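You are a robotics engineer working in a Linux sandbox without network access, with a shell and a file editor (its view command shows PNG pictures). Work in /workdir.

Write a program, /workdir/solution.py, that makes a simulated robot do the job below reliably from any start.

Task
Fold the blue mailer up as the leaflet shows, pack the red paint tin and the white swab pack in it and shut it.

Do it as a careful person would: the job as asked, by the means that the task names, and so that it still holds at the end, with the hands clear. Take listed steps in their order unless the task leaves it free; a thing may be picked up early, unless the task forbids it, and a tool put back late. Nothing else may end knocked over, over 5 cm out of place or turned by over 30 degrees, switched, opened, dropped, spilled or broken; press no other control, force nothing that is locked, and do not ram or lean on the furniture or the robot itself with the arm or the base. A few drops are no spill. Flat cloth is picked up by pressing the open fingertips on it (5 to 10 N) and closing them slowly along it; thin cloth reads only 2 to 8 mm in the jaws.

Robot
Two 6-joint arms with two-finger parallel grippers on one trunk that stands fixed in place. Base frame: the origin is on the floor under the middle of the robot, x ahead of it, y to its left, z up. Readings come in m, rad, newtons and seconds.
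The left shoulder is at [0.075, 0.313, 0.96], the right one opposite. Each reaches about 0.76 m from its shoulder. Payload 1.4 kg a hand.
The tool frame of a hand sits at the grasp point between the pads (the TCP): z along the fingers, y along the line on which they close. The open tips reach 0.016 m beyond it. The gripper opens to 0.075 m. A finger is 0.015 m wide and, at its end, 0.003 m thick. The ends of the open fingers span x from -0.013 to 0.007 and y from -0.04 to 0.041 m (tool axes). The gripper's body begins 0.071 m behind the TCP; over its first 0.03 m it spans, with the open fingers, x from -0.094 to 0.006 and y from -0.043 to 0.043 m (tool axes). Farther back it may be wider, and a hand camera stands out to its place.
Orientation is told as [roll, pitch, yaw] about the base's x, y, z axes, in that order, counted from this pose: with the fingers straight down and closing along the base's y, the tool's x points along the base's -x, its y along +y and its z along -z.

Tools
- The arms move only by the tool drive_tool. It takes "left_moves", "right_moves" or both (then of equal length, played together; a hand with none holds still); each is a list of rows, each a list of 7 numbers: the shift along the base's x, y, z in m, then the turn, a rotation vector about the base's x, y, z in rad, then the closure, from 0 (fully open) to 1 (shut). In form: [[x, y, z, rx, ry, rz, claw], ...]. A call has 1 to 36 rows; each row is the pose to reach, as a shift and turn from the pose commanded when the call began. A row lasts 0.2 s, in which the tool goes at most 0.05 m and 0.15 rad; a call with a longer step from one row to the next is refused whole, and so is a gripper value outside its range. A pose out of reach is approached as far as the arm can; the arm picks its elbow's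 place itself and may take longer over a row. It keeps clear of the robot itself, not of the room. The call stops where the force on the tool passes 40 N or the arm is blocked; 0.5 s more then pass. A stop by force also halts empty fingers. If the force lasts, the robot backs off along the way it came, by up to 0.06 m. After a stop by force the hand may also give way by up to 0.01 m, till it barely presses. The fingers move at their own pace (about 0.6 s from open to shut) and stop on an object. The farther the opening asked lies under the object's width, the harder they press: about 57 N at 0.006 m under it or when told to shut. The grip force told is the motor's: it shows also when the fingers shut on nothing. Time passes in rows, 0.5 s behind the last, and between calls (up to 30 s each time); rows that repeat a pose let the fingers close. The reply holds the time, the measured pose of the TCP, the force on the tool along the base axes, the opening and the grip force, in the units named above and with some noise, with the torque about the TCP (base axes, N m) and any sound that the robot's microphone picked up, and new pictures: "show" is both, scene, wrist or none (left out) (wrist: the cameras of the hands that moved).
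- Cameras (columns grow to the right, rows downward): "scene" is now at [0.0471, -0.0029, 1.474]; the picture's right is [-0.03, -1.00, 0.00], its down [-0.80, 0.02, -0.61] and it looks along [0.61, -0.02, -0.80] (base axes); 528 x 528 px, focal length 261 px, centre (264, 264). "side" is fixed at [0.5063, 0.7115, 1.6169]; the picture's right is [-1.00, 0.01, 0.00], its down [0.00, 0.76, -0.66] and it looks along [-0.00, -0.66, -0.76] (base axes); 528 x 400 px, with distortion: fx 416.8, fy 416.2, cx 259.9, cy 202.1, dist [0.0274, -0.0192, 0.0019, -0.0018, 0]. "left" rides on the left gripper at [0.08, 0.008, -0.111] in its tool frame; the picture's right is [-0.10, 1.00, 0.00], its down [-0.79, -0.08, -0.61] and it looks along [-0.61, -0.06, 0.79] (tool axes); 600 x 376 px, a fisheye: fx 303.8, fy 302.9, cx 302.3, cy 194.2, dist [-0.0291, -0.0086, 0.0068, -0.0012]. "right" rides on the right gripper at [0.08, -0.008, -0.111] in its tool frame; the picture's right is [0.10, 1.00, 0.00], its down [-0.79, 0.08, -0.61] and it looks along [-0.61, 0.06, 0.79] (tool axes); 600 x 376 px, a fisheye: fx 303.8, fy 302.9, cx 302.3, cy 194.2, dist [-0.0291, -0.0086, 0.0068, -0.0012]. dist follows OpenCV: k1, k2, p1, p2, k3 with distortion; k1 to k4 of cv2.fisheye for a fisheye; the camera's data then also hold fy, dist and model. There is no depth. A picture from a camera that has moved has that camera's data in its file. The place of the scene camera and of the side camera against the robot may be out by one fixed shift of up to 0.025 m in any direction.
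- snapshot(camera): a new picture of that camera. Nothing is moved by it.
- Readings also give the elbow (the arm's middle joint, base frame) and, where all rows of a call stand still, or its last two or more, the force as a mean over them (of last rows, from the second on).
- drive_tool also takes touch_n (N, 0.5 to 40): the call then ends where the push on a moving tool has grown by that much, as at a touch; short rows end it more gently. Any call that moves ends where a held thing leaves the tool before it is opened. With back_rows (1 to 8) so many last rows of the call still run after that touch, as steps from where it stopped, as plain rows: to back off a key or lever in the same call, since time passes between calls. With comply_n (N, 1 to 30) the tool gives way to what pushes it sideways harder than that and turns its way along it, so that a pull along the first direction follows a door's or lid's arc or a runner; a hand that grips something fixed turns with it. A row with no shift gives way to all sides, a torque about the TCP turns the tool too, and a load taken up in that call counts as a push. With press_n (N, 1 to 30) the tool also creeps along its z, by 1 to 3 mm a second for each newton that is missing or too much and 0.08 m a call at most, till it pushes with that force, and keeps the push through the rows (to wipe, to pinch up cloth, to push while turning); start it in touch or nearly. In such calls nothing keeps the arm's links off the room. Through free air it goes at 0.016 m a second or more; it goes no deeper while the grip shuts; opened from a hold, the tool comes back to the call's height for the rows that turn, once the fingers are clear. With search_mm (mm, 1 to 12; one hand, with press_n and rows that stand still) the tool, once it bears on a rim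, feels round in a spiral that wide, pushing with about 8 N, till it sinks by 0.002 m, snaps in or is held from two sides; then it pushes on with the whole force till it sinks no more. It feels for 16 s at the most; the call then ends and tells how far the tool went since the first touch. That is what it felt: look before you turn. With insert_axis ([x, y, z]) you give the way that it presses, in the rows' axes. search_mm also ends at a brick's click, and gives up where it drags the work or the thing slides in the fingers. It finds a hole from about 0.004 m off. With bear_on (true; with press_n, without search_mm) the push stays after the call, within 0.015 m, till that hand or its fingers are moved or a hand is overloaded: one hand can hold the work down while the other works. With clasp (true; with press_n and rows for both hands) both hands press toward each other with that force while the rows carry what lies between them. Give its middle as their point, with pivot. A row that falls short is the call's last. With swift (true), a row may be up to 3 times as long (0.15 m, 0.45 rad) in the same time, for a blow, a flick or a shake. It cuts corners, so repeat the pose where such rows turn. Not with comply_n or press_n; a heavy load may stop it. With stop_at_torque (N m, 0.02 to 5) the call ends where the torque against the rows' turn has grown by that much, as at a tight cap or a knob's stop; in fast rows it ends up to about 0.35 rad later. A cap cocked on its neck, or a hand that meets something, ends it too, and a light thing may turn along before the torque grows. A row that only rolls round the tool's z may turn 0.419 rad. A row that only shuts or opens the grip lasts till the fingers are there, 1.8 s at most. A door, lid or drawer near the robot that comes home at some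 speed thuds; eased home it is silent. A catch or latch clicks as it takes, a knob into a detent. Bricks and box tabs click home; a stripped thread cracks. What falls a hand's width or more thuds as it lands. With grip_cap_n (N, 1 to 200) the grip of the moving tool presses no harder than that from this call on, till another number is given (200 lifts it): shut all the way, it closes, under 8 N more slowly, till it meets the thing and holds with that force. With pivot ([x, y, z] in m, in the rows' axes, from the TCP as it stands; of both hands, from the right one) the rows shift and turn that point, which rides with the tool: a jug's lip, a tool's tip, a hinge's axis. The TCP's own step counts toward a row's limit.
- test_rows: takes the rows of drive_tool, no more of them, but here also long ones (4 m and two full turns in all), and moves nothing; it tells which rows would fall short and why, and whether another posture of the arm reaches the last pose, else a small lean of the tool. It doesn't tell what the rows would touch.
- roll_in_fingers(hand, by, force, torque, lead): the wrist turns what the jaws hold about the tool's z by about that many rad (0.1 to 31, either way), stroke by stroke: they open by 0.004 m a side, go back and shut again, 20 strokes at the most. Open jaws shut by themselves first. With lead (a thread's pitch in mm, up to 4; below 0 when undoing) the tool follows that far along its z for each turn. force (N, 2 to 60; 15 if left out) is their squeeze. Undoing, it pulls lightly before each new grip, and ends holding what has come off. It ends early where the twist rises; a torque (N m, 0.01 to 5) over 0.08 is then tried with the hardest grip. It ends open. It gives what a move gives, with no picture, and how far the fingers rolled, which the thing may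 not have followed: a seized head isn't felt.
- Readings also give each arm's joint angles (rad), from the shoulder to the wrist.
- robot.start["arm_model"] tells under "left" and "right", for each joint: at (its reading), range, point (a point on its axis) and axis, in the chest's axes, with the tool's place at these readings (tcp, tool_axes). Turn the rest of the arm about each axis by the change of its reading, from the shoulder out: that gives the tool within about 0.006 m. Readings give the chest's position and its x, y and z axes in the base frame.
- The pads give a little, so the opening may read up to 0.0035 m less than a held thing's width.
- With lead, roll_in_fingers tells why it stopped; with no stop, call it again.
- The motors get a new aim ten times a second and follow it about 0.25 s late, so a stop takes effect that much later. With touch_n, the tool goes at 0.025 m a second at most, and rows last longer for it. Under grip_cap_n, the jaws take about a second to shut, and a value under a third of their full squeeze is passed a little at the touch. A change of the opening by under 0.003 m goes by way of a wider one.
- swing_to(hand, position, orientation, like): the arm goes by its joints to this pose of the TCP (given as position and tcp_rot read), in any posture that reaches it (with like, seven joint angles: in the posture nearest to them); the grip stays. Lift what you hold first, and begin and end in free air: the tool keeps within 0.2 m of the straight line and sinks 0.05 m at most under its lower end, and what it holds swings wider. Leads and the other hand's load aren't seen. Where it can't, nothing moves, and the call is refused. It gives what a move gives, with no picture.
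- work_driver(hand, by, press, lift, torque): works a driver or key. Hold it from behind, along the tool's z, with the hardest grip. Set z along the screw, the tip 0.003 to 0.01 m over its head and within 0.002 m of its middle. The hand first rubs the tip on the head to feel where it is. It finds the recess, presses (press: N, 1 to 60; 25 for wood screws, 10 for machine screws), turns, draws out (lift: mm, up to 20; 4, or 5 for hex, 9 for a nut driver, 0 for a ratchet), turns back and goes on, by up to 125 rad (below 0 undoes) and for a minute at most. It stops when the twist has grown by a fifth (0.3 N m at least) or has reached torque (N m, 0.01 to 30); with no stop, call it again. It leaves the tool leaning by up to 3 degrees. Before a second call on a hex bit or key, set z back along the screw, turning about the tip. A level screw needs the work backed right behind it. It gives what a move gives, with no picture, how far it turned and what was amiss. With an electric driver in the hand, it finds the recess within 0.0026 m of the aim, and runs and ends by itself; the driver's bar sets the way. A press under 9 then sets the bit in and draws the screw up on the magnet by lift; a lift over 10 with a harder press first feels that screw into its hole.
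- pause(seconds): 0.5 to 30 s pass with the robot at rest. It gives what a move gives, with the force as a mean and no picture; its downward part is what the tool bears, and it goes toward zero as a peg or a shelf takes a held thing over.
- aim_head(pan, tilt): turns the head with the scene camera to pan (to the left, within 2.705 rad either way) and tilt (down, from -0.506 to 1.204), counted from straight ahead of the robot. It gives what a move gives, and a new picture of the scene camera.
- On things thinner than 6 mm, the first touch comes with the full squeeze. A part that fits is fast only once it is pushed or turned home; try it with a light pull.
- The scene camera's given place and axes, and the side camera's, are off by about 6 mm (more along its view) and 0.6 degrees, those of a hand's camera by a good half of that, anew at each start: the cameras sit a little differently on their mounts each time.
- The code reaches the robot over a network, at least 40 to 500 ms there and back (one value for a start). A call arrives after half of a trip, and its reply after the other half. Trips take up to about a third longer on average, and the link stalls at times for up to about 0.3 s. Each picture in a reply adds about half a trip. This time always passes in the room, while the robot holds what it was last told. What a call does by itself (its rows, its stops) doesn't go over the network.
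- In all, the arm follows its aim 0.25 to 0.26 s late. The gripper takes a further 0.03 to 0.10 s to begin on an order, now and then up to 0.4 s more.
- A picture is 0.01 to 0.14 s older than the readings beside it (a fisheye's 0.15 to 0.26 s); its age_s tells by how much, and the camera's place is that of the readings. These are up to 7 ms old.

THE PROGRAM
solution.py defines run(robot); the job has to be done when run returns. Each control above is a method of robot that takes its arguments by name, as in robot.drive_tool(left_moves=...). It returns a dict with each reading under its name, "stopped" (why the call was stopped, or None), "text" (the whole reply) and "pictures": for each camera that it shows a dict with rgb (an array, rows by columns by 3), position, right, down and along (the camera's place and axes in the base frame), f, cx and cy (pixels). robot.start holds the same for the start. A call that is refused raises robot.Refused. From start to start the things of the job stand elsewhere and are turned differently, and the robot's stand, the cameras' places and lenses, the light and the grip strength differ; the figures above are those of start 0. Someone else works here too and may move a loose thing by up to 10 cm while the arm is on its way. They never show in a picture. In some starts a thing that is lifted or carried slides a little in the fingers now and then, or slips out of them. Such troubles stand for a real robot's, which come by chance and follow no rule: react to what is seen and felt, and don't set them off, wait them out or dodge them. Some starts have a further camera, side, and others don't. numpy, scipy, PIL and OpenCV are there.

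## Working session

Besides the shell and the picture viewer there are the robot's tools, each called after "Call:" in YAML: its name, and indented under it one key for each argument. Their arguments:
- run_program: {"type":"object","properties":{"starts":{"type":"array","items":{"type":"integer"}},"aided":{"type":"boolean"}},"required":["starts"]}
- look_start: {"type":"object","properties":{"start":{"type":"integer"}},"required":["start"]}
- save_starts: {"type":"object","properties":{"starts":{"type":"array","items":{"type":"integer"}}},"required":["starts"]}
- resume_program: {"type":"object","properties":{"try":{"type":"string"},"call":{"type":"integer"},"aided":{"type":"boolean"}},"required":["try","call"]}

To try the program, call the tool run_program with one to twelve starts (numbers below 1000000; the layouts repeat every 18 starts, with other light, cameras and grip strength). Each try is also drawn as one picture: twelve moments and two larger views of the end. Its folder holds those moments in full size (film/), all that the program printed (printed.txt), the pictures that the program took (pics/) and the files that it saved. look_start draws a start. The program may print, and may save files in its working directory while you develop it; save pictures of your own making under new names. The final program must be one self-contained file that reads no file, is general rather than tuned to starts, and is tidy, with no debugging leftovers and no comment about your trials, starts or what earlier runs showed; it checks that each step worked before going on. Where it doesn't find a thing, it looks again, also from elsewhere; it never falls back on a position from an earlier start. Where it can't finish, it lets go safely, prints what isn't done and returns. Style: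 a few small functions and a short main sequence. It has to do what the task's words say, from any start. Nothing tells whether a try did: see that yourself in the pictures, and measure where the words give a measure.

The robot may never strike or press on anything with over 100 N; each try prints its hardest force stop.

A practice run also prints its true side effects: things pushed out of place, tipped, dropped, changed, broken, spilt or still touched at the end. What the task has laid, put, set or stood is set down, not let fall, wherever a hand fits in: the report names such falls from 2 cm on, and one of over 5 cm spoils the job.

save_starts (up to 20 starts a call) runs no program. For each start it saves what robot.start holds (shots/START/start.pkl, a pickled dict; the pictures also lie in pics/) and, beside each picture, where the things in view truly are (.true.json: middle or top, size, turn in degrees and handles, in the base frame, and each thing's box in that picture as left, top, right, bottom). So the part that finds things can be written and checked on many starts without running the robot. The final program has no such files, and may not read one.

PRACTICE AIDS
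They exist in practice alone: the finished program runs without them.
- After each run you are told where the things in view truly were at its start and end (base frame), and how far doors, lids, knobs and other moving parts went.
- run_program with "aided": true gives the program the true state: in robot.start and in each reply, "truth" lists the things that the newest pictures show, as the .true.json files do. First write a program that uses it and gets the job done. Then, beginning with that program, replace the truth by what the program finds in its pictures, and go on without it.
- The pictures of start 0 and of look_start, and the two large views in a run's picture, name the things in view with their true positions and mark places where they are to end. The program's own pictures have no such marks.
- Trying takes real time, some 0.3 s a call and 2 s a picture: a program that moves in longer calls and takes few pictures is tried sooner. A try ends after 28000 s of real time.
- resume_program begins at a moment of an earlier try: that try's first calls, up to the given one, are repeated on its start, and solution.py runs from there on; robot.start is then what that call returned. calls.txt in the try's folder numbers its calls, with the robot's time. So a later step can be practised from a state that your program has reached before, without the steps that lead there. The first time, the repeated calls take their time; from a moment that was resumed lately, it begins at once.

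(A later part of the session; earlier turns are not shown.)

```bash
cd /workdir; cat dev/main.py; wc -l dev/*.py
```

```text
# ---------------------------------------------------------------- main sequence

PACKING = (('left', 'tin', 3), ('right', 'swab pack', 22))


def review(worker, *cameras, shift=3, yaw=2, rough=False):
    worker.belief.loosen(shift, yaw)
    worker.look(*cameras, 'scene', rough=rough)


def change_hands(worker, name):
    """This hand takes the mailer by its front wall and brings it to the work place."""
    take_hold(worker, name)
    review(worker, OTHER[name])
    anchor(worker, name)
    carry(worker)


def lay_out(worker):
    if not find_blank(worker):
        raise Trouble('the mailer is not to be seen')
    x, y = worker.belief.mean[Belief.POSE[:2]]
    worker.place = np.clip(350, x - 70, x), np.clip(y, -115, 0)
    worker.move(**both([Way((200, 10, 215), tool(20, 10, 0), OPEN)]))
    calibrate(worker)
    for name, item, _ in PACKING:
        park(worker, name, item)
        worker.move(**{name: lookout(name, 190, 80)}, hold=1)
    review(worker, *HANDS)
    slide(worker)


def raise_walls(worker):
    squeeze_wing(worker)
    review(worker, 'right', shift=5, yaw=3, rough=True)
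    raise_back_wall(worker)
    review(worker, *HANDS, rough=True)
    raise_front_wall(worker, 'left')
    review(worker, 'right', shift=0, yaw=0, rough=True)


def fold_ears(worker):
    for name in ('right', 'left'):
        if worker.holder == name:
            change_hands(worker, OTHER[name])
        for wall in ('back', 'front'):
            fold_ear(worker, name, wall)
        worker.belief.expect('back', 68, 6)
        review(worker, name, shift=4, rough=True)
        anchor(worker, worker.holder)
        carry(worker)


def roll_sides(worker):
    for name in HANDS:
        if name == 'right':
            change_hands(worker, 'left')
            open_wing(worker, name)
            worker.belief.expect('right wing', 10, 8)
        get_under_side(worker, name)
        if name == 'left':
            prebend_side(worker, name)
        if not roll_side(worker, name) and not worker.dry:
            raise Trouble(f'the {name} side wall is not locked')
        for crease, angle in (('outer', 90), ('top', 80), ('inner', 99)):
            worker.belief.expect(f'{name} {crease}', angle, 2)
        review(worker, name, yaw=1)
    worker.belief.expect('back', 86, 2)


def pack_items(worker):
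    x, y = worker.place
    worker.place = max(380, x), min(0, y + 50)
    carry(worker)
    release_front(worker)
    review(worker, *HANDS, yaw=1)
    worker.move(**both([AWAY]))
    for name, item, height in PACKING:
        pack(worker, name, item, height)
    review(worker, *HANDS, yaw=1)


def fold_flaps(worker):
    for name in ('right', 'left'):
        change_hands(worker, OTHER[name])
        fold_wing(worker, name, stiff=name == 'left')
        review(worker, name, shift=0, yaw=0)
    fold_tuck(worker, 'left')
    review(worker, 'left', shift=5, rough=True)


def shut(worker):
    shut_lid(worker, 'right')
    review(worker, *HANDS, shift=5, rough=True)


def run(robot):
    worker = Worker(robot)
    try:
        for stage in (lay_out, raise_walls, fold_ears, roll_sides, pack_items, fold_flaps, shut)[FIRST:LAST]:
            worker.p('==', stage.__name__)
            stage(worker)
    except Trouble as trouble:
        worker.p('TROUBLE', trouble)
        print('Not done:', trouble)
    15 dev/build.py
     7 dev/build0.py
    42 dev/cal.py
    41 dev/cal2.py
    22 dev/cal3.py
    22 dev/cal4.py
    24 dev/cam.py
   671 dev/core.py
    92 dev/devx.py
    78 dev/dry.py
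    20 dev/e1.py
    24 dev/e10.py
    15 dev/e11.py
    19 dev/e12.py
     7 dev/e13.py
    27 dev/e14.py
    22 dev/e15.py
    25 dev/e16.py
    39 dev/e17.py
     9 dev/e18.py
    11 dev/e19.py
    12 dev/e2.py
    12 dev/e20.py
    12 dev/e21.py
    15 dev/e22.py
     8 dev/e23.py
    10 dev/e24.py
     5 dev/e25.py
    13 dev/e26.py
     5 dev/e27.py
    17 dev/e28.py
    12 dev/e29.py
    14 dev/e3.py
     4 dev/e30.py
    17 dev/e4.py
    10 dev/e5.py
    11 dev/e6.py
     5 dev/e7.py
    18 dev/e8.py
    16 dev/e9.py
    49 dev/fit0.py
    17 dev/fric.py
    33 dev/kin.py
   146 dev/lib0.py
   106 dev/main.py
    23 dev/mon.py
    22 dev/offl.py
    12 dev/ov.py
    72 dev/post.py
   724 dev/steps.py
    16 dev/stiff.py
    18 dev/t1.py
     8 dev/t2.py
     7 dev/t3.py
  2701 total
```

```bash
cd /workdir; cat dev/steps.py
```

```text
# ---------------------------------------------------------------- the job

def mirrored(way):
    """A right-hand path point for the left hand."""
    flip, swap = np.diag([-1.0, 1, 1]), np.diag([1.0, -1, 1])
    key = tuple(np.round(np.abs(way.place), 3)); HINT['m', key] = {k.replace('right', 'left'): v for k, v in HINT.get(key, {}).items()}
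    return Way(flip @ way.place, flip @ way.hand @ swap, way.gap, flip @ way.force, swap @ way.at)


def sided(name, path):
    return path if name == 'right' else [mirrored(way) for way in path]


def both(path):
    return {name: sided(name, path) for name in HANDS}


def outer_tip(gap):
    """Inner front corner of the right hand's right fingertip."""
    return 5, -gap / 2, 16


def calibrate(worker):
    """Look at the flat blank with both hand cameras from several postures."""
    views = {name: [] for name in HANDS}
    for i, (place, hand) in enumerate((((130, 60, 150), tool(40, 20, -10)), ((120, 40, 90), tool(70, 0, -45)),
                                       ((150, 130, 70), tool(30, 45, 0)), ((130, 90, 70), tool(0, 15, 0)))):
        worker.move(**both([Way(place, hand, OPEN)]), hold=1)
        worker.look(*HANDS, rough=i < 2)
        for picture in worker.pictures:
            views[picture.name].append(picture)
    for pictures in views.values():
        worker.belief.fit_mount(pictures)
    worker.recalibrate()


def arc(crease, radius, angle):
    """Point at this distance from an upward-folding crease at u = crease, and the way out along the panel."""
    out = np.array([np.cos(np.radians(angle)), 0, np.sin(np.radians(angle))])
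    return np.array([crease, 0, 1.5]) + radius * out, out


def on(panel, u, v, angles):
    """Where a point on the outer face of the blank lies with the creases at these angles, and the way inward."""
    rot, shift = panel_frames(angles)[panel]
    return rot @ [u, v, -1.5] + shift, rot[:, 2]


def sprung(peak):
    """Angle to which a crease springs back."""
    return 0.56 * (peak - 10)


def rest_height(hand, gap=0):
    """Height of the middle of the fingertips when their lowest corner is at zero."""
    return -min(hand[2] @ [x, y * (gap / 2 + 3), 0] for x in (-9, 6) for y in (-1, 1))


def reach(worker, name, u, v):
    """Level distance of a point of the mailer's frame from the foot of an arm."""
    origin, frame = worker.belief.frame()
    return np.linalg.norm((origin + frame @ [u, v, 0] - worker.arms[name].points[0])[:2])


def clamp(worker, u, v, force):
    """Set one finger of each open hand on the table beside two opposite edges and clamp the blank between them."""
    land, press = {}, {}
    for name, s in SIDE.items():
        pitch = np.clip((reach(worker, name, s * (u - 37), v) - 400) / 4, -12, 36)
        way = Way((u + 8, v, 0), tool(0, pitch, -7), 46, at=(5 if pitch > 0 else -8, -23, 16))
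        land[name] = sided(name, [way.moved(0, 0, 35), way.moved(0, 0, 5), way.moved(0, 0, -2), way.but(force=(0, 0, -3))])
        press[name] = sided(name, [way.moved(-6, 0, 0, force=(-force, 0, -3))])
    worker.move(speed=(30, 15, 4), **land)
    worker.move(speed=3, hold=1, **press)
    span = worker.tip('right', press['right'][0].at)[0] - worker.tip('left', press['left'][0].at)[0]
    worker.p('SPAN', round(span - 2 * u))
    return {name: path[0] for name, path in press.items()} if span > 2 * u - 16 else None


def let_go(worker, out=15, up=110):
    paths = {}
    for name, s in SIDE.items():
        way = worker.here(name)
        way = way.but(place=worker.tip(name, way.at), force=np.zeros(3))
        paths[name] = [way.moved(s * out, 0, w) for w in (3, up)]
    worker.move(speed=(10, 30), **paths)


def review(worker, *cameras, shift=3, yaw=2, expected=()):
    """Look at the mailer, which may have shifted and whose creases may or may not have the expected angles."""
    worker.belief.loosen(shift, yaw)
    for crease, angle in dict(expected).items():
        worker.belief.expect(crease, angle, 18)
    if not worker.look(*cameras, 'scene'):
        worker.p('DISAGREE')
    return worker.belief.angles()


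def slide(worker, tolerance=15):
    """Clamp the flat blank by a pair of ears and slide it to its work place, square to the robot."""
    belief, goal, index = worker.belief, worker.place, Belief.POSE[[0, 1, 3]]
    worker.placed = True
    for _ in range(5):
        *now, yaw = belief.mean[index]
        shift = turn(-yaw * UP) @ [*np.subtract(goal, now), 0]
        if np.linalg.norm(shift) < tolerance and abs(yaw + 90) < tolerance / 3.5:
            return
        far = max(reach(worker, name, s * 111, 80) for name, s in SIDE.items()) > 550
        held = clamp(worker, 148, -75 if far else 80, 7)
        if held:
            paths = {name: [] for name in HANDS}
            for share in np.linspace(0, 1, 6):
                part = turn(share * (-90 - yaw) * UP)
                for name, way in held.items():
                    paths[name].append(way.but(place=part @ way.place + share * shift, hand=part @ way.hand,
                                               force=part @ (way.force * [1, 1, 0.4])))
            worker.move(speed=10, hold=1, **paths)
            belief.mean[index] = *goal, -90
        let_go(worker)
        review(worker, *HANDS, shift=8 + 0.1 * np.linalg.norm(shift), yaw=3 + 0.1 * abs(yaw + 90))
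    raise Trouble('the mailer does not slide into place')


def squeeze_wing(worker):
    """Clamp the lid by its wings and bend the right one up, so that a fingertip can get under it.
    The clamp eases as the wing rises, or the blank would shoot away when the crease gives."""
    held, angle = clamp(worker, 142, 197, 11), 0
    if held:
        way = held['right']
        floor = worker.tip('right', way.at)[2]
        for drive in np.arange(2.5, 6.6, 0.65):
            edge, out = arc(87, 55, angle + 11)[0], arc(87, 55, angle + 6)[1]
            force = -np.interp(angle, (5, 15, 22), (11, 7.5, 6.5)) * out + drive * np.array([-out[2], 0, out[0]])
            worker.move(speed=4, right=[way.but(place=edge + [2, 197, floor - 1.5], force=force)],
                        left=[held['left'].but(force=(-force[0], 0, -3))])
            angle = np.degrees(np.arcsin(np.clip((worker.tip('right', way.at)[2] - floor) / 55, 0, 1)))
            worker.p('NOW', round(angle))
            if angle > 29:
                break
        worker.snap('scene')
    let_go(worker, 30, 60)
    review(worker, 'right', shift=8, yaw=3, expected={'right wing': sprung(max(10, angle))})
    return angle > 24


def lid_path(angles):
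    """Path on which the shut right hand, behind the lid, carries it and the back wall forward."""
    path = []
    for angle in angles:
        u, along, off, yaw, pitch, tilt = (np.interp(angle, (0, 20, 50, 80, 100, 115, 130, 160), row) for row in (
            (64, 64, 64, 62, 58, 40, 20, 10), (190, 188, 178, 170, 165, 150, 140, 135), (17, 16, 13, 9, 7, 6, 5, 4),
            (0, 0, 0, 0, 5, 20, 40, 50), (20, 14, 10, 2, -10, -12, -12, -10), (-55, -66, -66, -58, -44, -38, -28, -25)))
        place, inward = on('lid', u, along, {'back': angle})
        path.append(hint(Way(place - off * inward, tool(yaw, pitch, tilt), 0, 2.0 * inward + [-1, 0, 0]), back=angle))
    return path


def press(place, hand, force, gap=0):
    """Path that sets the fingertips on the card at (u, v) and bears down."""
    way = Way((*place, 3 + rest_height(hand, gap)), hand, gap)
    return [way.moved(0, 0, 50), way.moved(0, 0, 5), way.moved(0, 0, -1), way.but(force=(0, 0, -force))]


def unpress(worker, name, up=50):
    way = worker.here(name).but(force=np.zeros(3))
    return [way, way.moved(0, 0, up)]


def unloaded(path):
    return [way.but(force=np.zeros(3)) for way in path]


def finger_points(gap):
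    """Points on the two fingers, in the tool's frame."""
    depths = [-55, -37, -12, 16]
    return np.array([(x, s * (gap / 2 + y), z) for z in range(16, -55, -2) for s in (-1, 1)
                     for x in np.linspace(np.interp(z, depths, [-94, -55, -30, -9]), 6, 7)
                     for y in (0, np.interp(z, depths, [27, 17, 8, 3]))])


def against(panel, u, v, angles, hand, push=0, face=1):
    """Path point at which the shut fingers, their tips at (u, v), lie against a panel's outer face (inner: -1)."""
    rot = panel_frames(angles)[panel][0]
    place, inward = on(panel, u, v, angles)
    points = (finger_points(0) - TIP) @ hand.T @ rot + [u, v, 0]
    outline = np.array(PANELS[panel][3], np.float32)
    depth = max(face * w for a, b, w in points if cv2.pointPolygonTest(outline, (a, b), False) >= 0)
    return hint(Way(place + (1.5 - face * (1.5 + depth)) * inward, hand, 0, face * push * inward), **angles)


def blend(angle, knots, *rows):
    return [np.interp(angle, knots, row) for row in rows]


ASIDE = Way((205, 0, 110), tool(75, 20, -15))
AWAY = Way((270, 20, 125), tool(50, 20, -10), OPEN)


def topple_path():
    """Path on which the shut left hand lays the upright lid back on the table, so that the base rears up."""
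    path = []
    for slope in (86, 70, 55, 40, 25, 10, 0):
        pitch, tilt = blend(slope, (0, 86), (25, 45), (25, 45))
        back = max(65, slope)
        path.append(against('lid', -45, 228, {'back': back, 'base': back - slope}, tool(-90, pitch, tilt), face=-1))
    return [path[0].moved(-40, -40, 0)] + path + [path[-1].but(force=(0, 0, -4))]


def grasp_front(base, front, gap=0, depth=22, press=0):
    """The right hand astride the front wall."""
    angles = {'base': base, 'front': front}
    place, inward = on('front', 62, depth - 123, angles)
    return hint(Way(place + 1.5 * inward, turn([90 - base - front, 0, 0]) @ tool(90, 0, -35), gap, (0, 0, -press)), **angles)


def ear_path(wall, slope, angles):
    """Path on which the shut right hand swings an ear in; the wall stands at this slope."""
    path, sign = [], 1 if wall == 'back' else -1
    for angle in angles:
        if wall == 'front':
            yaw, pitch, tilt = blend(angle, (0, 90, 150), (90, 80, 80), (12, 8, -5), (-38, -43, -43))
        else:
            yaw, pitch, tilt = blend(angle, (0, 30, 60, 90), (40, 40, 40, 60), (10, 20, 30, 30), (-50, -50, -38, -26))
        path.append(against(f'right {wall} ear', 132, sign * 80, {wall: slope, f'right {wall} ear': angle}, tool(yaw, pitch, tilt), 2))
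    return path


def side_way(outer, top, tilt, push, v=-20, gap=0, along=212):
    way = against('right inner', along, v, {'right outer': outer, 'right top': top},
                  tool(0, np.interp(outer, (30, 80), (0, 22)), tilt), push)
    return way.but(gap=gap, at=(0, gap / 2, 16))


def die(u, w, gap, tilt, force=(0, 0, 0)):
    """The open right hand over its side wall, the inner fingertip at (u, w)."""
    return Way((u, -5, w), tool(0, 22, tilt), gap, force, (0, gap / 2, 16))


def nudge(slope, wing=0):
    """The shut right hand behind the lid's wing, with the back wall at this slope."""
    return against('right wing', 110, 170, {'back': slope, 'right wing': wing}, tool(0, 10, -45), 0.5)


OTHER = {'left': 'right', 'right': 'left'}


def go(worker, name, path, **options):
    """One hand follows a path that is written for the right hand."""
    worker.move(**{name: sided(name, path)}, **options)


def pinches(worker, name):
    """Whether there is card between the shut fingers."""
    return 1.2 < worker.arms[name].width < 5.5


def take_hold(worker, name):
    """Pinch the front wall from above; then the other hand, if it holds the wall, lets go."""
    front = 88 if worker.holder else min(88, worker.belief.angles()['front'])
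    gap = 30 if front > 75 else 60
    above = grasp_front(0, front, gap, -25)
    paths = {name: sided(name, [above.moved(40, 0, 30), above, grasp_front(0, front, gap)])}
    if worker.holder:
        paths[worker.holder] = [holding(worker, front=88, force=(0, 0, 0))]
    worker.move(speed=(30, 20, 12), **paths)
    go(worker, name, [grasp_front(0, front)], hold=2)
    if not pinches(worker, name):
        go(worker, name, [grasp_front(0, front, gap), above])
        raise Mishap('the front wall is not in the fingers')
    if worker.holder:
        release_front(worker)
    if front < 80:
        go(worker, name, [grasp_front(0, angle, press=3) for angle in np.linspace(front, 88, 4)], speed=10)
    worker.belief.expect('front', 88, 2)
    anchor(worker, name)


def fold_ear(worker, name, wall):
    """Swing an ear in and on almost flat against its wall, so that it springs back to a right angle."""
    slope = worker.belief.angles()[wall]
    if wall == 'back':
        path = ear_path(wall, min(slope, 73), [*range(0, 166, 15), 172])
        entry = [path[0].moved(70, 10, 50), path[0].moved(40, 18, 5), path[0].moved(0, 18, 0)]
        leave = [path[4].moved(70, -10, 30)]
    else:
        path = ear_path(wall, slope, [*range(0, 151, 15), 160])
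        entry, leave = [path[0].moved(20, -15, 60), path[0].moved(0, -10, 0)], []
    go(worker, name, unloaded(entry) + path, speed=(30, 15, 15, 10))
    worker.snap('scene')
    go(worker, name, unloaded(path[-2:3:-1] + leave + [ASIDE]), speed=20)


UNDER = Way((212, -42, 8), tool(0, 10, -55))
RAISE = [(30, -55, 212), (45, -50, 208), (60, -45, 205), (75, -38, 205), (88, -32, 205)]


def raise_path():
    return [side_way(angle, 0, tilt, 1.5, along=along) for angle, tilt, along in RAISE]


def propping(outer, top, along, v, yaw, pitch, tilt, gap, push):
    """The open right hand with one fingertip on the side wall and the other toward the back of the lid's wing."""
    way = against('right inner', along, v, {'right outer': outer, 'right top': top}, tool(yaw, pitch, tilt), push)
    return way.but(gap=gap, at=(0, gap / 2, 16))


def turn_over_propped(worker, name):
    """Stand the first side wall up and turn its inner half level. Until that half lies over the ears, the back wall
    springs open, so the hand's other finger holds it upright by the lid's wing."""
    work(worker, name, raise_path()[:4], speed=12)
    for _ in range(3):
        work(worker, name, [propping(*row, 1) for row in (
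            (74, 0, 200, 20, 30, 5, -50, 50), (74, 0, 190, 43, 58, -9, -58, OPEN), (86, 0, 186, 43, 62, -9, -58, OPEN),
            (85, 0, 200, 15, 72, 0, -58, OPEN), (88, 0, 210, 2, 80, 20, -58, 72))], speed=(12, 12, 8))
        track(worker)
        if review(worker, shift=0, yaw=0, expected={'back': 90, name + ' outer': 88})['back'] > 80:
            break
    else:
        raise Trouble('the back wall cannot be propped up')
    for part in (((91, 10, 210, 4, 80, 21, -58), (91, 25, 210, 7, 78, 23, -58), (91, 40, 208, 9, 76, 24, -60), (91, 55, 200, 10, 75, 24, -60)),
                 ((91, 72, 192, 10, 75, 24, -60), (91, 90, 186, 10, 75, 24, -60))):
        work(worker, name, [propping(*row, 72, 4) for row in part], speed=6)
        worker.snap('scene')
    work(worker, name, [propping(*row, 66, 4.5) for row in (
        (91, 94, 187, 14, 50, 28, -50), (91, 97, 189, 10, 25, 28, -35), (91, 100, 192, 0, 0, 22, -15))], speed=9)
    track(worker)
    worker.snap('scene')
< truncated lines 330-440 >
...e()[1]
    worker.holder, worker.pinch = name, Way((worker.tip(name) - shift) @ rot, rot.T @ hand)


def holding(worker, base=0, front=86, force=(0, 0, -7)):
    """Path point at which the holding hand keeps the base and the front wall at these angles."""
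    rot, shift = panel_frames({'base': base, 'front': front})['front']
    return Way(rot @ worker.pinch.place + shift, rot @ worker.pinch.hand, 0, force)


def track(worker):
    """The mailer has gone along with the hand that holds it."""
    if not pinches(worker, worker.holder):
        raise Mishap('the mailer has slipped out of the fingers')
    belief, pinch, (place, hand) = worker.belief, worker.pinch, worker.arms[worker.holder].pose()
    wall = hand @ pinch.hand.T
    across = wall[:, 0] @ belief.frame()[1]
    belief.mean[Belief.POSE[3]] += np.degrees(np.arctan2(across[1], across[0]))
    origin, frame = belief.frame()
    foot = np.array([pinch.place[0], -59, 0])
    belief.mean[Belief.POSE[:2]] += (place + hand @ TIP + wall @ (foot - pinch.place) - origin - frame @ foot)[:2]
    belief.loosen(1.5, 1)


def carry(worker):
    """Slide the held mailer to its work place, square to the robot."""
    worker.belief.mean[Belief.POSE[[0, 1, 3]]] = *worker.place, -90
    worker.move(speed=12, **{worker.holder: [holding(worker, force=(0, 0, 0))] * 2 + [holding(worker)]})
    track(worker)


def work(worker, name, path, **options):
    """The same, while the other hand holds the front wall against the push."""
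    path = sided(name, path)
    braced = [holding(worker, force=-way.force * [0.7, 0.7, 0] - 7 * UP) for way in path]
    worker.move(**{name: path, worker.holder: braced}, **options)


def get_under_side(worker, name):
    """The holding hand tips the mailer back, so that a fingertip can slip under the side wall."""
    free = (0, 0, 0)
    go(worker, name, [UNDER.moved(45, -10, 40)])
    worker.move(speed=(12, 20, 12), **{worker.holder: [holding(worker, 20, 78, free)],
                                       name: sided(name, [UNDER.moved(45, -10, 30), UNDER.moved(35, -5, 0), UNDER])})
    worker.move(speed=8, **{worker.holder: [holding(worker, force=free)] * 3 + [holding(worker)],
                            name: sided(name, [side_way(20, 0, -55, 2, v=-30)])})
    track(worker)


def fold_wing(worker, name, stiff):
    """One finger swings a wing of the lid round; with the other behind the lid, the hand then pinches it nearly flat.
    The lid gives way forward until the wing's crease does."""
    angles, path = worker.belief.angles(), []
    hand = tool(90, -2, -60)
    for angle in (0, 15, 30, 45, 60, 80, 100, 115, 130, 145, 158, 170):
        slopes = (103, 107, 104, 97, 90) if stiff else (90, 93, 94, 93, 90)
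        slope, radius = blend(angle, (0, 15, 30, 60, 100, 140), (angles['back'] + angles['lid'], *slopes), (45, 46, 46, 45, 45, 46))
        place, inward = on('right wing', 87 + radius, 196, {'back': 88, 'lid': slope - 88, 'right wing': angle})
        gap = min(66, 3 + 46 * np.sin(np.radians(angle)) + max(0, 135 - angle) / 2 + 60 * (angle < 90))
        path.append(hint(Way(place - 1.5 * inward, hand, gap, 2.5 * inward * (0 < angle < 150), (0, gap / 2 + 1.5, 16)), right_wing=angle, lid=slope - 88))
    first = path[0].moved(0, 15, 0)
    wide = path[-1].moved(0, -54, 0, gap=OPEN, at=(0, OPEN / 2 + 1.5, 16))
    go(worker, name, [first.moved(50, -30, 5), first.moved(30, 0, 0), first])
    for part in (path[:3], path[3:5], path[5:8]):
        work(worker, name, part, speed=10)
        worker.snap(name)
    work(worker, name, path[8:], speed=8, hold=1)
    worker.snap(name, 'scene')
    go(worker, name, [wide, wide.moved(80, 0, 15), ASIDE.moved(0, 0, 30)], speed=(12, 25, 30), hold=1)
    worker.belief.expect(name + ' wing', 90, 8)
    worker.belief.expect('back', 88, 2)
    worker.belief.expect('lid', 3, 6)


def grasp_tuck(slope, lid, tuck, gap=0, out=0, push=0, drag=0):
    """The right hand astride the side edge of the tuck flap; `press` bears down on the lid's edge."""
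    angles = {'back': slope, 'lid': lid, 'tuck': tuck}
    place, inward = on('tuck', 55 + out * 0.77, 278 + out * 0.64, angles)
    hand = turn([slope + lid + tuck - 90, 0, 0]) @ tool(90, 0, -50)
    edge = on('tuck', 55 + out * 0.77, 239 + out * 0.64, angles)[0]
    force = panel_frames(angles)['lid'][0] @ [0, -drag, push]
    return hint(Way(edge + 1.5 * inward, hand, gap, force, TIP + (edge - place) @ hand), lid=lid, tuck=tuck)

def fold_tuck(worker, name, peak=112):
    """Pinch the tuck flap and bend it over; then, with the other hand out of the way, bend the lid forward by it."""
    slope = worker.belief.angles()['back']
    lid = worker.belief.angles()['lid']
    go(worker, name, [grasp_tuck(slope, lid, 0, 60, 45).moved(70, -20, -40)] + [grasp_tuck(slope, lid, 0, 60, out) for out in (45, 0)], speed=(30, 25, 12))
    go(worker, name, [grasp_tuck(slope, lid, 0)], hold=2)
    if worker.arms[name].width < 1.5:
        raise Trouble('the tuck flap is not in the fingers')
    work(worker, name, [grasp_tuck(slope, -angle * 0.29, angle) for angle in np.linspace(15, peak, 7)], speed=10, hold=1)
    worker.snap(name, 'scene')
    work(worker, name, [grasp_tuck(slope, lid, tuck) for lid, tuck in ((-22, 90), (-10, 70), (0, 62))], speed=12)
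    release_front(worker)
    crease_lid(worker, name)


def lid_angle(worker, name):
    """How far the lid leans forward, going by the point of the hand that lies on it."""
    _, v, w = worker.tip(name, worker.arms[name].at)
    return np.degrees(np.arctan2(60 - v, w - 67))


def crease_lid(worker, name):
    """Bend the lid forward by the pinched tuck flap, so that it stays leaning."""
    go(worker, name, [grasp_tuck(90, lid, min(58, 68 - lid), push=push, drag=6)
                      for lid, push in ((0, 0), (12, 1), (24, 2.5), (34, 3), (44, 2.5))], speed=10, hold=1)
    worker.snap('side')
    go(worker, name, [grasp_tuck(90, lid, 72 - lid, drag=drag) for lid, drag in ((36, 4), (26, 4), (16, 4), (16, 0))], speed=10, hold=1)
    clear = grasp_tuck(90, 16, 54, 24, 55)
    go(worker, name, [grasp_tuck(90, 16, 54, 24), clear, clear.moved(70, 0, 0), ASIDE], speed=(8, 15, 30), hold=1)
    worker.belief.expect('lid', 15, 8)
    worker.belief.expect('tuck', 54, 8)


def on_lid(lid, pitch, gap, push=0, drag=0):
    """The right hand with its rear fingertip on the lid, which leans forward by this angle."""
    place, inward = on('lid', 0, 214, {'back': 90, 'lid': lid})
    force = push * inward + drag * cross([1, 0, 0], inward)
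    return hint(Way(place, tool(90, pitch, -15), gap, force, (0, -gap / 2, 16)), lid=lid)


def on_tuck(lid, tuck, gap):
    """The right hand with its front fingertip on the tuck flap."""
    place = on('tuck', 0, 273, {'back': 90, 'lid': lid, 'tuck': tuck})[0]
    return hint(Way(place, tool(90, 8, -15), gap, at=(0, gap / 2, 16)), lid=lid, tuck=tuck)


def wedge(lid, push=0, drag=0):
    """The right hand holding the lid and its sharply folded tuck flap between its fingertips."""
    return hint(on_lid(lid, lid - 19, 31, push, drag), lid=lid, tuck=116)


def shut_lid(worker, name):
    """Squeeze the tuck flap round, lead it in behind the front wall and push the lid home.
    The other hand stands behind the back wall, so that the mailer does not slide away."""
    angles, other = worker.belief.angles(), OTHER[name]
    lid = angles['back'] + angles['lid'] - 90
    stop = against('back', 0, 107, {'back': 90}, tool(25, -15, -60))
    behind = [stop.moved(150, 20, 25, hand=tool(35, 10, -50)), stop.moved(70, 22, 5, hand=tool(25, -5, -60)), stop.moved(0, 15, 0)]

    def backed(path, brace, **options):
        worker.move(**{name: sided(name, path), other: sided(other, [stop.but(force=(0, -brace, 0))] * len(path))}, **options)
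        worker.snap('side', 'right')

    first = on_tuck(lid, angles['tuck'], 58)
    go(worker, other, [*behind, stop], speed=(30, 25, 20, 8))
    go(worker, name, [first.moved(120, 0, 60), first.moved(0, 0, 35), first], speed=(30, 25, 10))
    backed([on_tuck(lid + 5, 75, 56), on_tuck(lid + 8, 95, 52), on_tuck(lid + 10, 112, 42), wedge(lid + 13, 0, 2)], 1, speed=5, hold=1)
    for part in ([wedge(34, 1, 3), wedge(44, 1.5, 3.5)], [wedge(56, 1, 3)], [wedge(68, 0, 2.5)]):
        backed(part, 1.5, speed=5, hold=1)
    path = [on_lid(lid, pitch, gap, push) for lid, pitch, gap, push in ((69, 30, 40, 1), (75, 12, 40, 2), (82, 8, 20, 2), (92, 8, 20, 2))]
    backed(path[:2], 0, speed=5)
    backed(path[2:] + [path[-1].but(force=(0, 0, -4))], 0, speed=5, hold=2)
    go(worker, name, unloaded([path[-1], path[-1].moved(0, 0, 20), path[-1].moved(0, 0, 140), ASIDE.moved(0, 0, 80)]), speed=(5, 5, 15, 30), hold=1)
    go(worker, other, [*behind[::-1], ASIDE], speed=(10, 25, 30), hold=1)
    worker.belief.expect('lid', 88, 8)
    worker.belief.expect('tuck', 90, 3)


def release_front(worker):
    name, above = worker.holder, grasp_front(0, 90, 30, -25)
    if worker.arms[name].force.any():
        worker.move(**{name: [holding(worker, force=(0, 0, 0))]}, hold=1)
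    worker.move(**{name: [worker.here(name).but(gap=30)]}, hold=1)
    go(worker, name, [above, above.moved(50, 0, 40), ASIDE], speed=(12, 25, 30), hold=1)
    worker.holder = None


def reachable(worker, name, way):
    """Whether a hand gets to a path point, with its camera clear of the robot's trunk."""
    (origin, frame), arm = worker.frame(), worker.arms[name]
    place, hand = origin + frame @ (way.place - way.hand @ way.at), frame @ way.hand
    nearest = min((place + hand @ [100, y, z])[0] for y in (-26, 26) for z in (-100, -140))
    return nearest > 180 and arm.inverse(place, hand, arm.goal)[1] < 3


def item_grasp(spot, height, lean=0, tilt=0, along=0, gap=OPEN):
    """The hand astride an item at spot (u, v, direction), `along` from its middle toward the hand's camera."""
    spin = turn((spot[2] - 90) * UP)
    hand = spin @ tool(0, lean, tilt)
    return Way([*spot[:2], height + 3.5 + rest_height(hand, 62)] + spin @ [0, -along, 0], hand, gap)


def hover(way):
    return way.moved(*(35 * UP - 35 * way.hand[:, 2]))


def plan_grasp(worker, name, item, spot):
    """The most upright grasp within reach: the item's spot as the hand will take it, the lean, the tilt and `along`."""
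    choices = [(flip + skew, lean, tilt, along, abs(lean - 22) / 10 + abs(tilt) / 4 + abs(skew) / 7 + along / 20)
               for flip in (0, 180) for skew in (0, -15, 15) for lean in (-20, -10, 0, 12, 22, 31, 40, 48)
               for tilt in (0, -10, 10) for along in (0, ITEMS[item][0] / 5)]
    for swing, *grip, _ in sorted(choices, key=lambda choice: choice[-1]):
        way = item_grasp(np.add(spot, [0, 0, swing]), 0, *grip)
        if reachable(worker, name, way) and reachable(worker, name, hover(way)):
            return way, grip
    raise Trouble(f'the {item} lies out of reach')


def lookout(name, u=250, v=70):
    return sided(name, [Way((u, v, 120), tool(20, 15, 0), OPEN)])


def locate(worker, item, name):
    """Where an item lies on the desk; if the head camera does not show it, look again from elsewhere."""
    for view in (None, (250, 70), (190, 20), (300, 150)):
        if view:
            worker.move(**{name: lookout(name, *view)}, hold=1)
        for camera in ('scene', *[name] * bool(view)):
            spot = find_item(worker, worker.picture(camera), item)
            if spot:
                return spot
    raise Trouble(f'the {item} is not to be seen')


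def pick(worker, name, item):
    """Take an item from the desk, checking from close above that it still lies where it was seen.
    Returns how the hand holds it."""
    spot = None
    for _ in range(6):
        if not spot:
            spot = locate(worker, item, name)
            worker.move(**{name: lookout(name)})
        way, grip = plan_grasp(worker, name, item, spot)
        worker.move(**{name: [hover(way)]}, hold=1)
        guess, spot = spot, find_item(worker, worker.picture(name), item)
        worker.p('ITEM', item, np.array(guess), np.array(spot or 0.0), grip)
        if not spot or np.hypot(*np.subtract(spot, guess)[:2]) > 25 or abs((spot[2] - guess[2] + 90) % 180 - 90) > 20:
            continue
        way, grip = plan_grasp(worker, name, item, spot)
        worker.move(speed=(20, 10), **{name: [way.moved(0, 0, 30), way]})
        worker.move(**{name: [way.but(gap=0)]}, hold=4, grip_cap_n=25)
        worker.move(speed=10, **{name: [way.moved(0, 0, 18, gap=0)]})
        if holds(worker, name, item):
            return grip
        worker.move(speed=10, **{name: [way.but(gap=worker.arms[name].gap), way, way, hover(way)]}, grip_cap_n=200)
        spot = None
    raise Trouble(f'the {item} cannot be picked up')


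def holds(worker, name, item):
    if worker.dry: return True
    return abs(worker.arms[name].width - ITEMS[item][1]) < 7


def put(worker, name, item, way, route):
    """Carry the item along a route, set it down and draw the hand up. Returns whether it was still held."""
    worker.move(speed=20, **{name: [point.but(gap=0) for point in route]}, hold=1)
    if holds(worker, name, item):
        worker.move(speed=(10, 4), **{name: [way.moved(0, 0, w, gap=0) for w in (6, -2)]}, hold=1)
    if worker.dry: o, f = worker.frame(); SPOTS[item] = (o + f @ way.place, np.degrees(np.arctan2(*(f @ way.hand[:, 0])[1::-1])))
    held, here = holds(worker, name, item), worker.here(name).but(gap=ITEMS[item][1] + 10)
    worker.move(**{name: [here]}, hold=2, grip_cap_n=200)
    worker.move(speed=(12, 25), **{name: [here.moved(0, 0, 25), here.but(place=[*here.place[:2], 110])]})
    return held


def park(worker, name, item):
    """Lay an item beside the mailer, where no hand passes low and it is easy to reach."""
    (origin, frame), (middle, axes) = worker.frame(), worker.belief.frame()
    blank = (np.concatenate([outline[0] for outline in OUTLINES]) @ axes.T + middle - origin) @ frame
    out = max([315, *(SIDE[name] * blank[np.abs(blank[:, 1] - 125) < 80, 0] + 58)])
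    lean, _, along = pick(worker, name, item)
    way = item_grasp((SIDE[name] * out, 125, 90), 0, lean, 0, along)
    return put(worker, name, item, way, [way.moved(0, 0, 20)])


def pack(worker, name, item, height):
    """Lay an item lengthwise in the mailer, at this height."""
    for _ in range(4):
        lean, _, along = pick(worker, name, item)
        if not 0 <= lean < 35:
            way = item_grasp((SIDE[name] * 260, 60, 90), 0, lean, 0, along)
            put(worker, name, item, way, [way.moved(0, 0, 20)])
            continue
        way = item_grasp((0, 2, 90 + 90 * SIDE[name]), height, lean, 0, along)
        beside = item_grasp((SIDE[name] * 215, -5, 90 + 80 * SIDE[name]), 0, lean, 0, along)
        held = put(worker, name, item, way, [beside.moved(0, 0, 20), beside.moved(0, 0, 82), way.moved(0, 0, 82 - height)])
        worker.snap(name, 'scene')
        go(worker, name, [ASIDE, AWAY], hold=1)
        if held:
            return
    raise Trouble(f'the {item} is not in the mailer')
```

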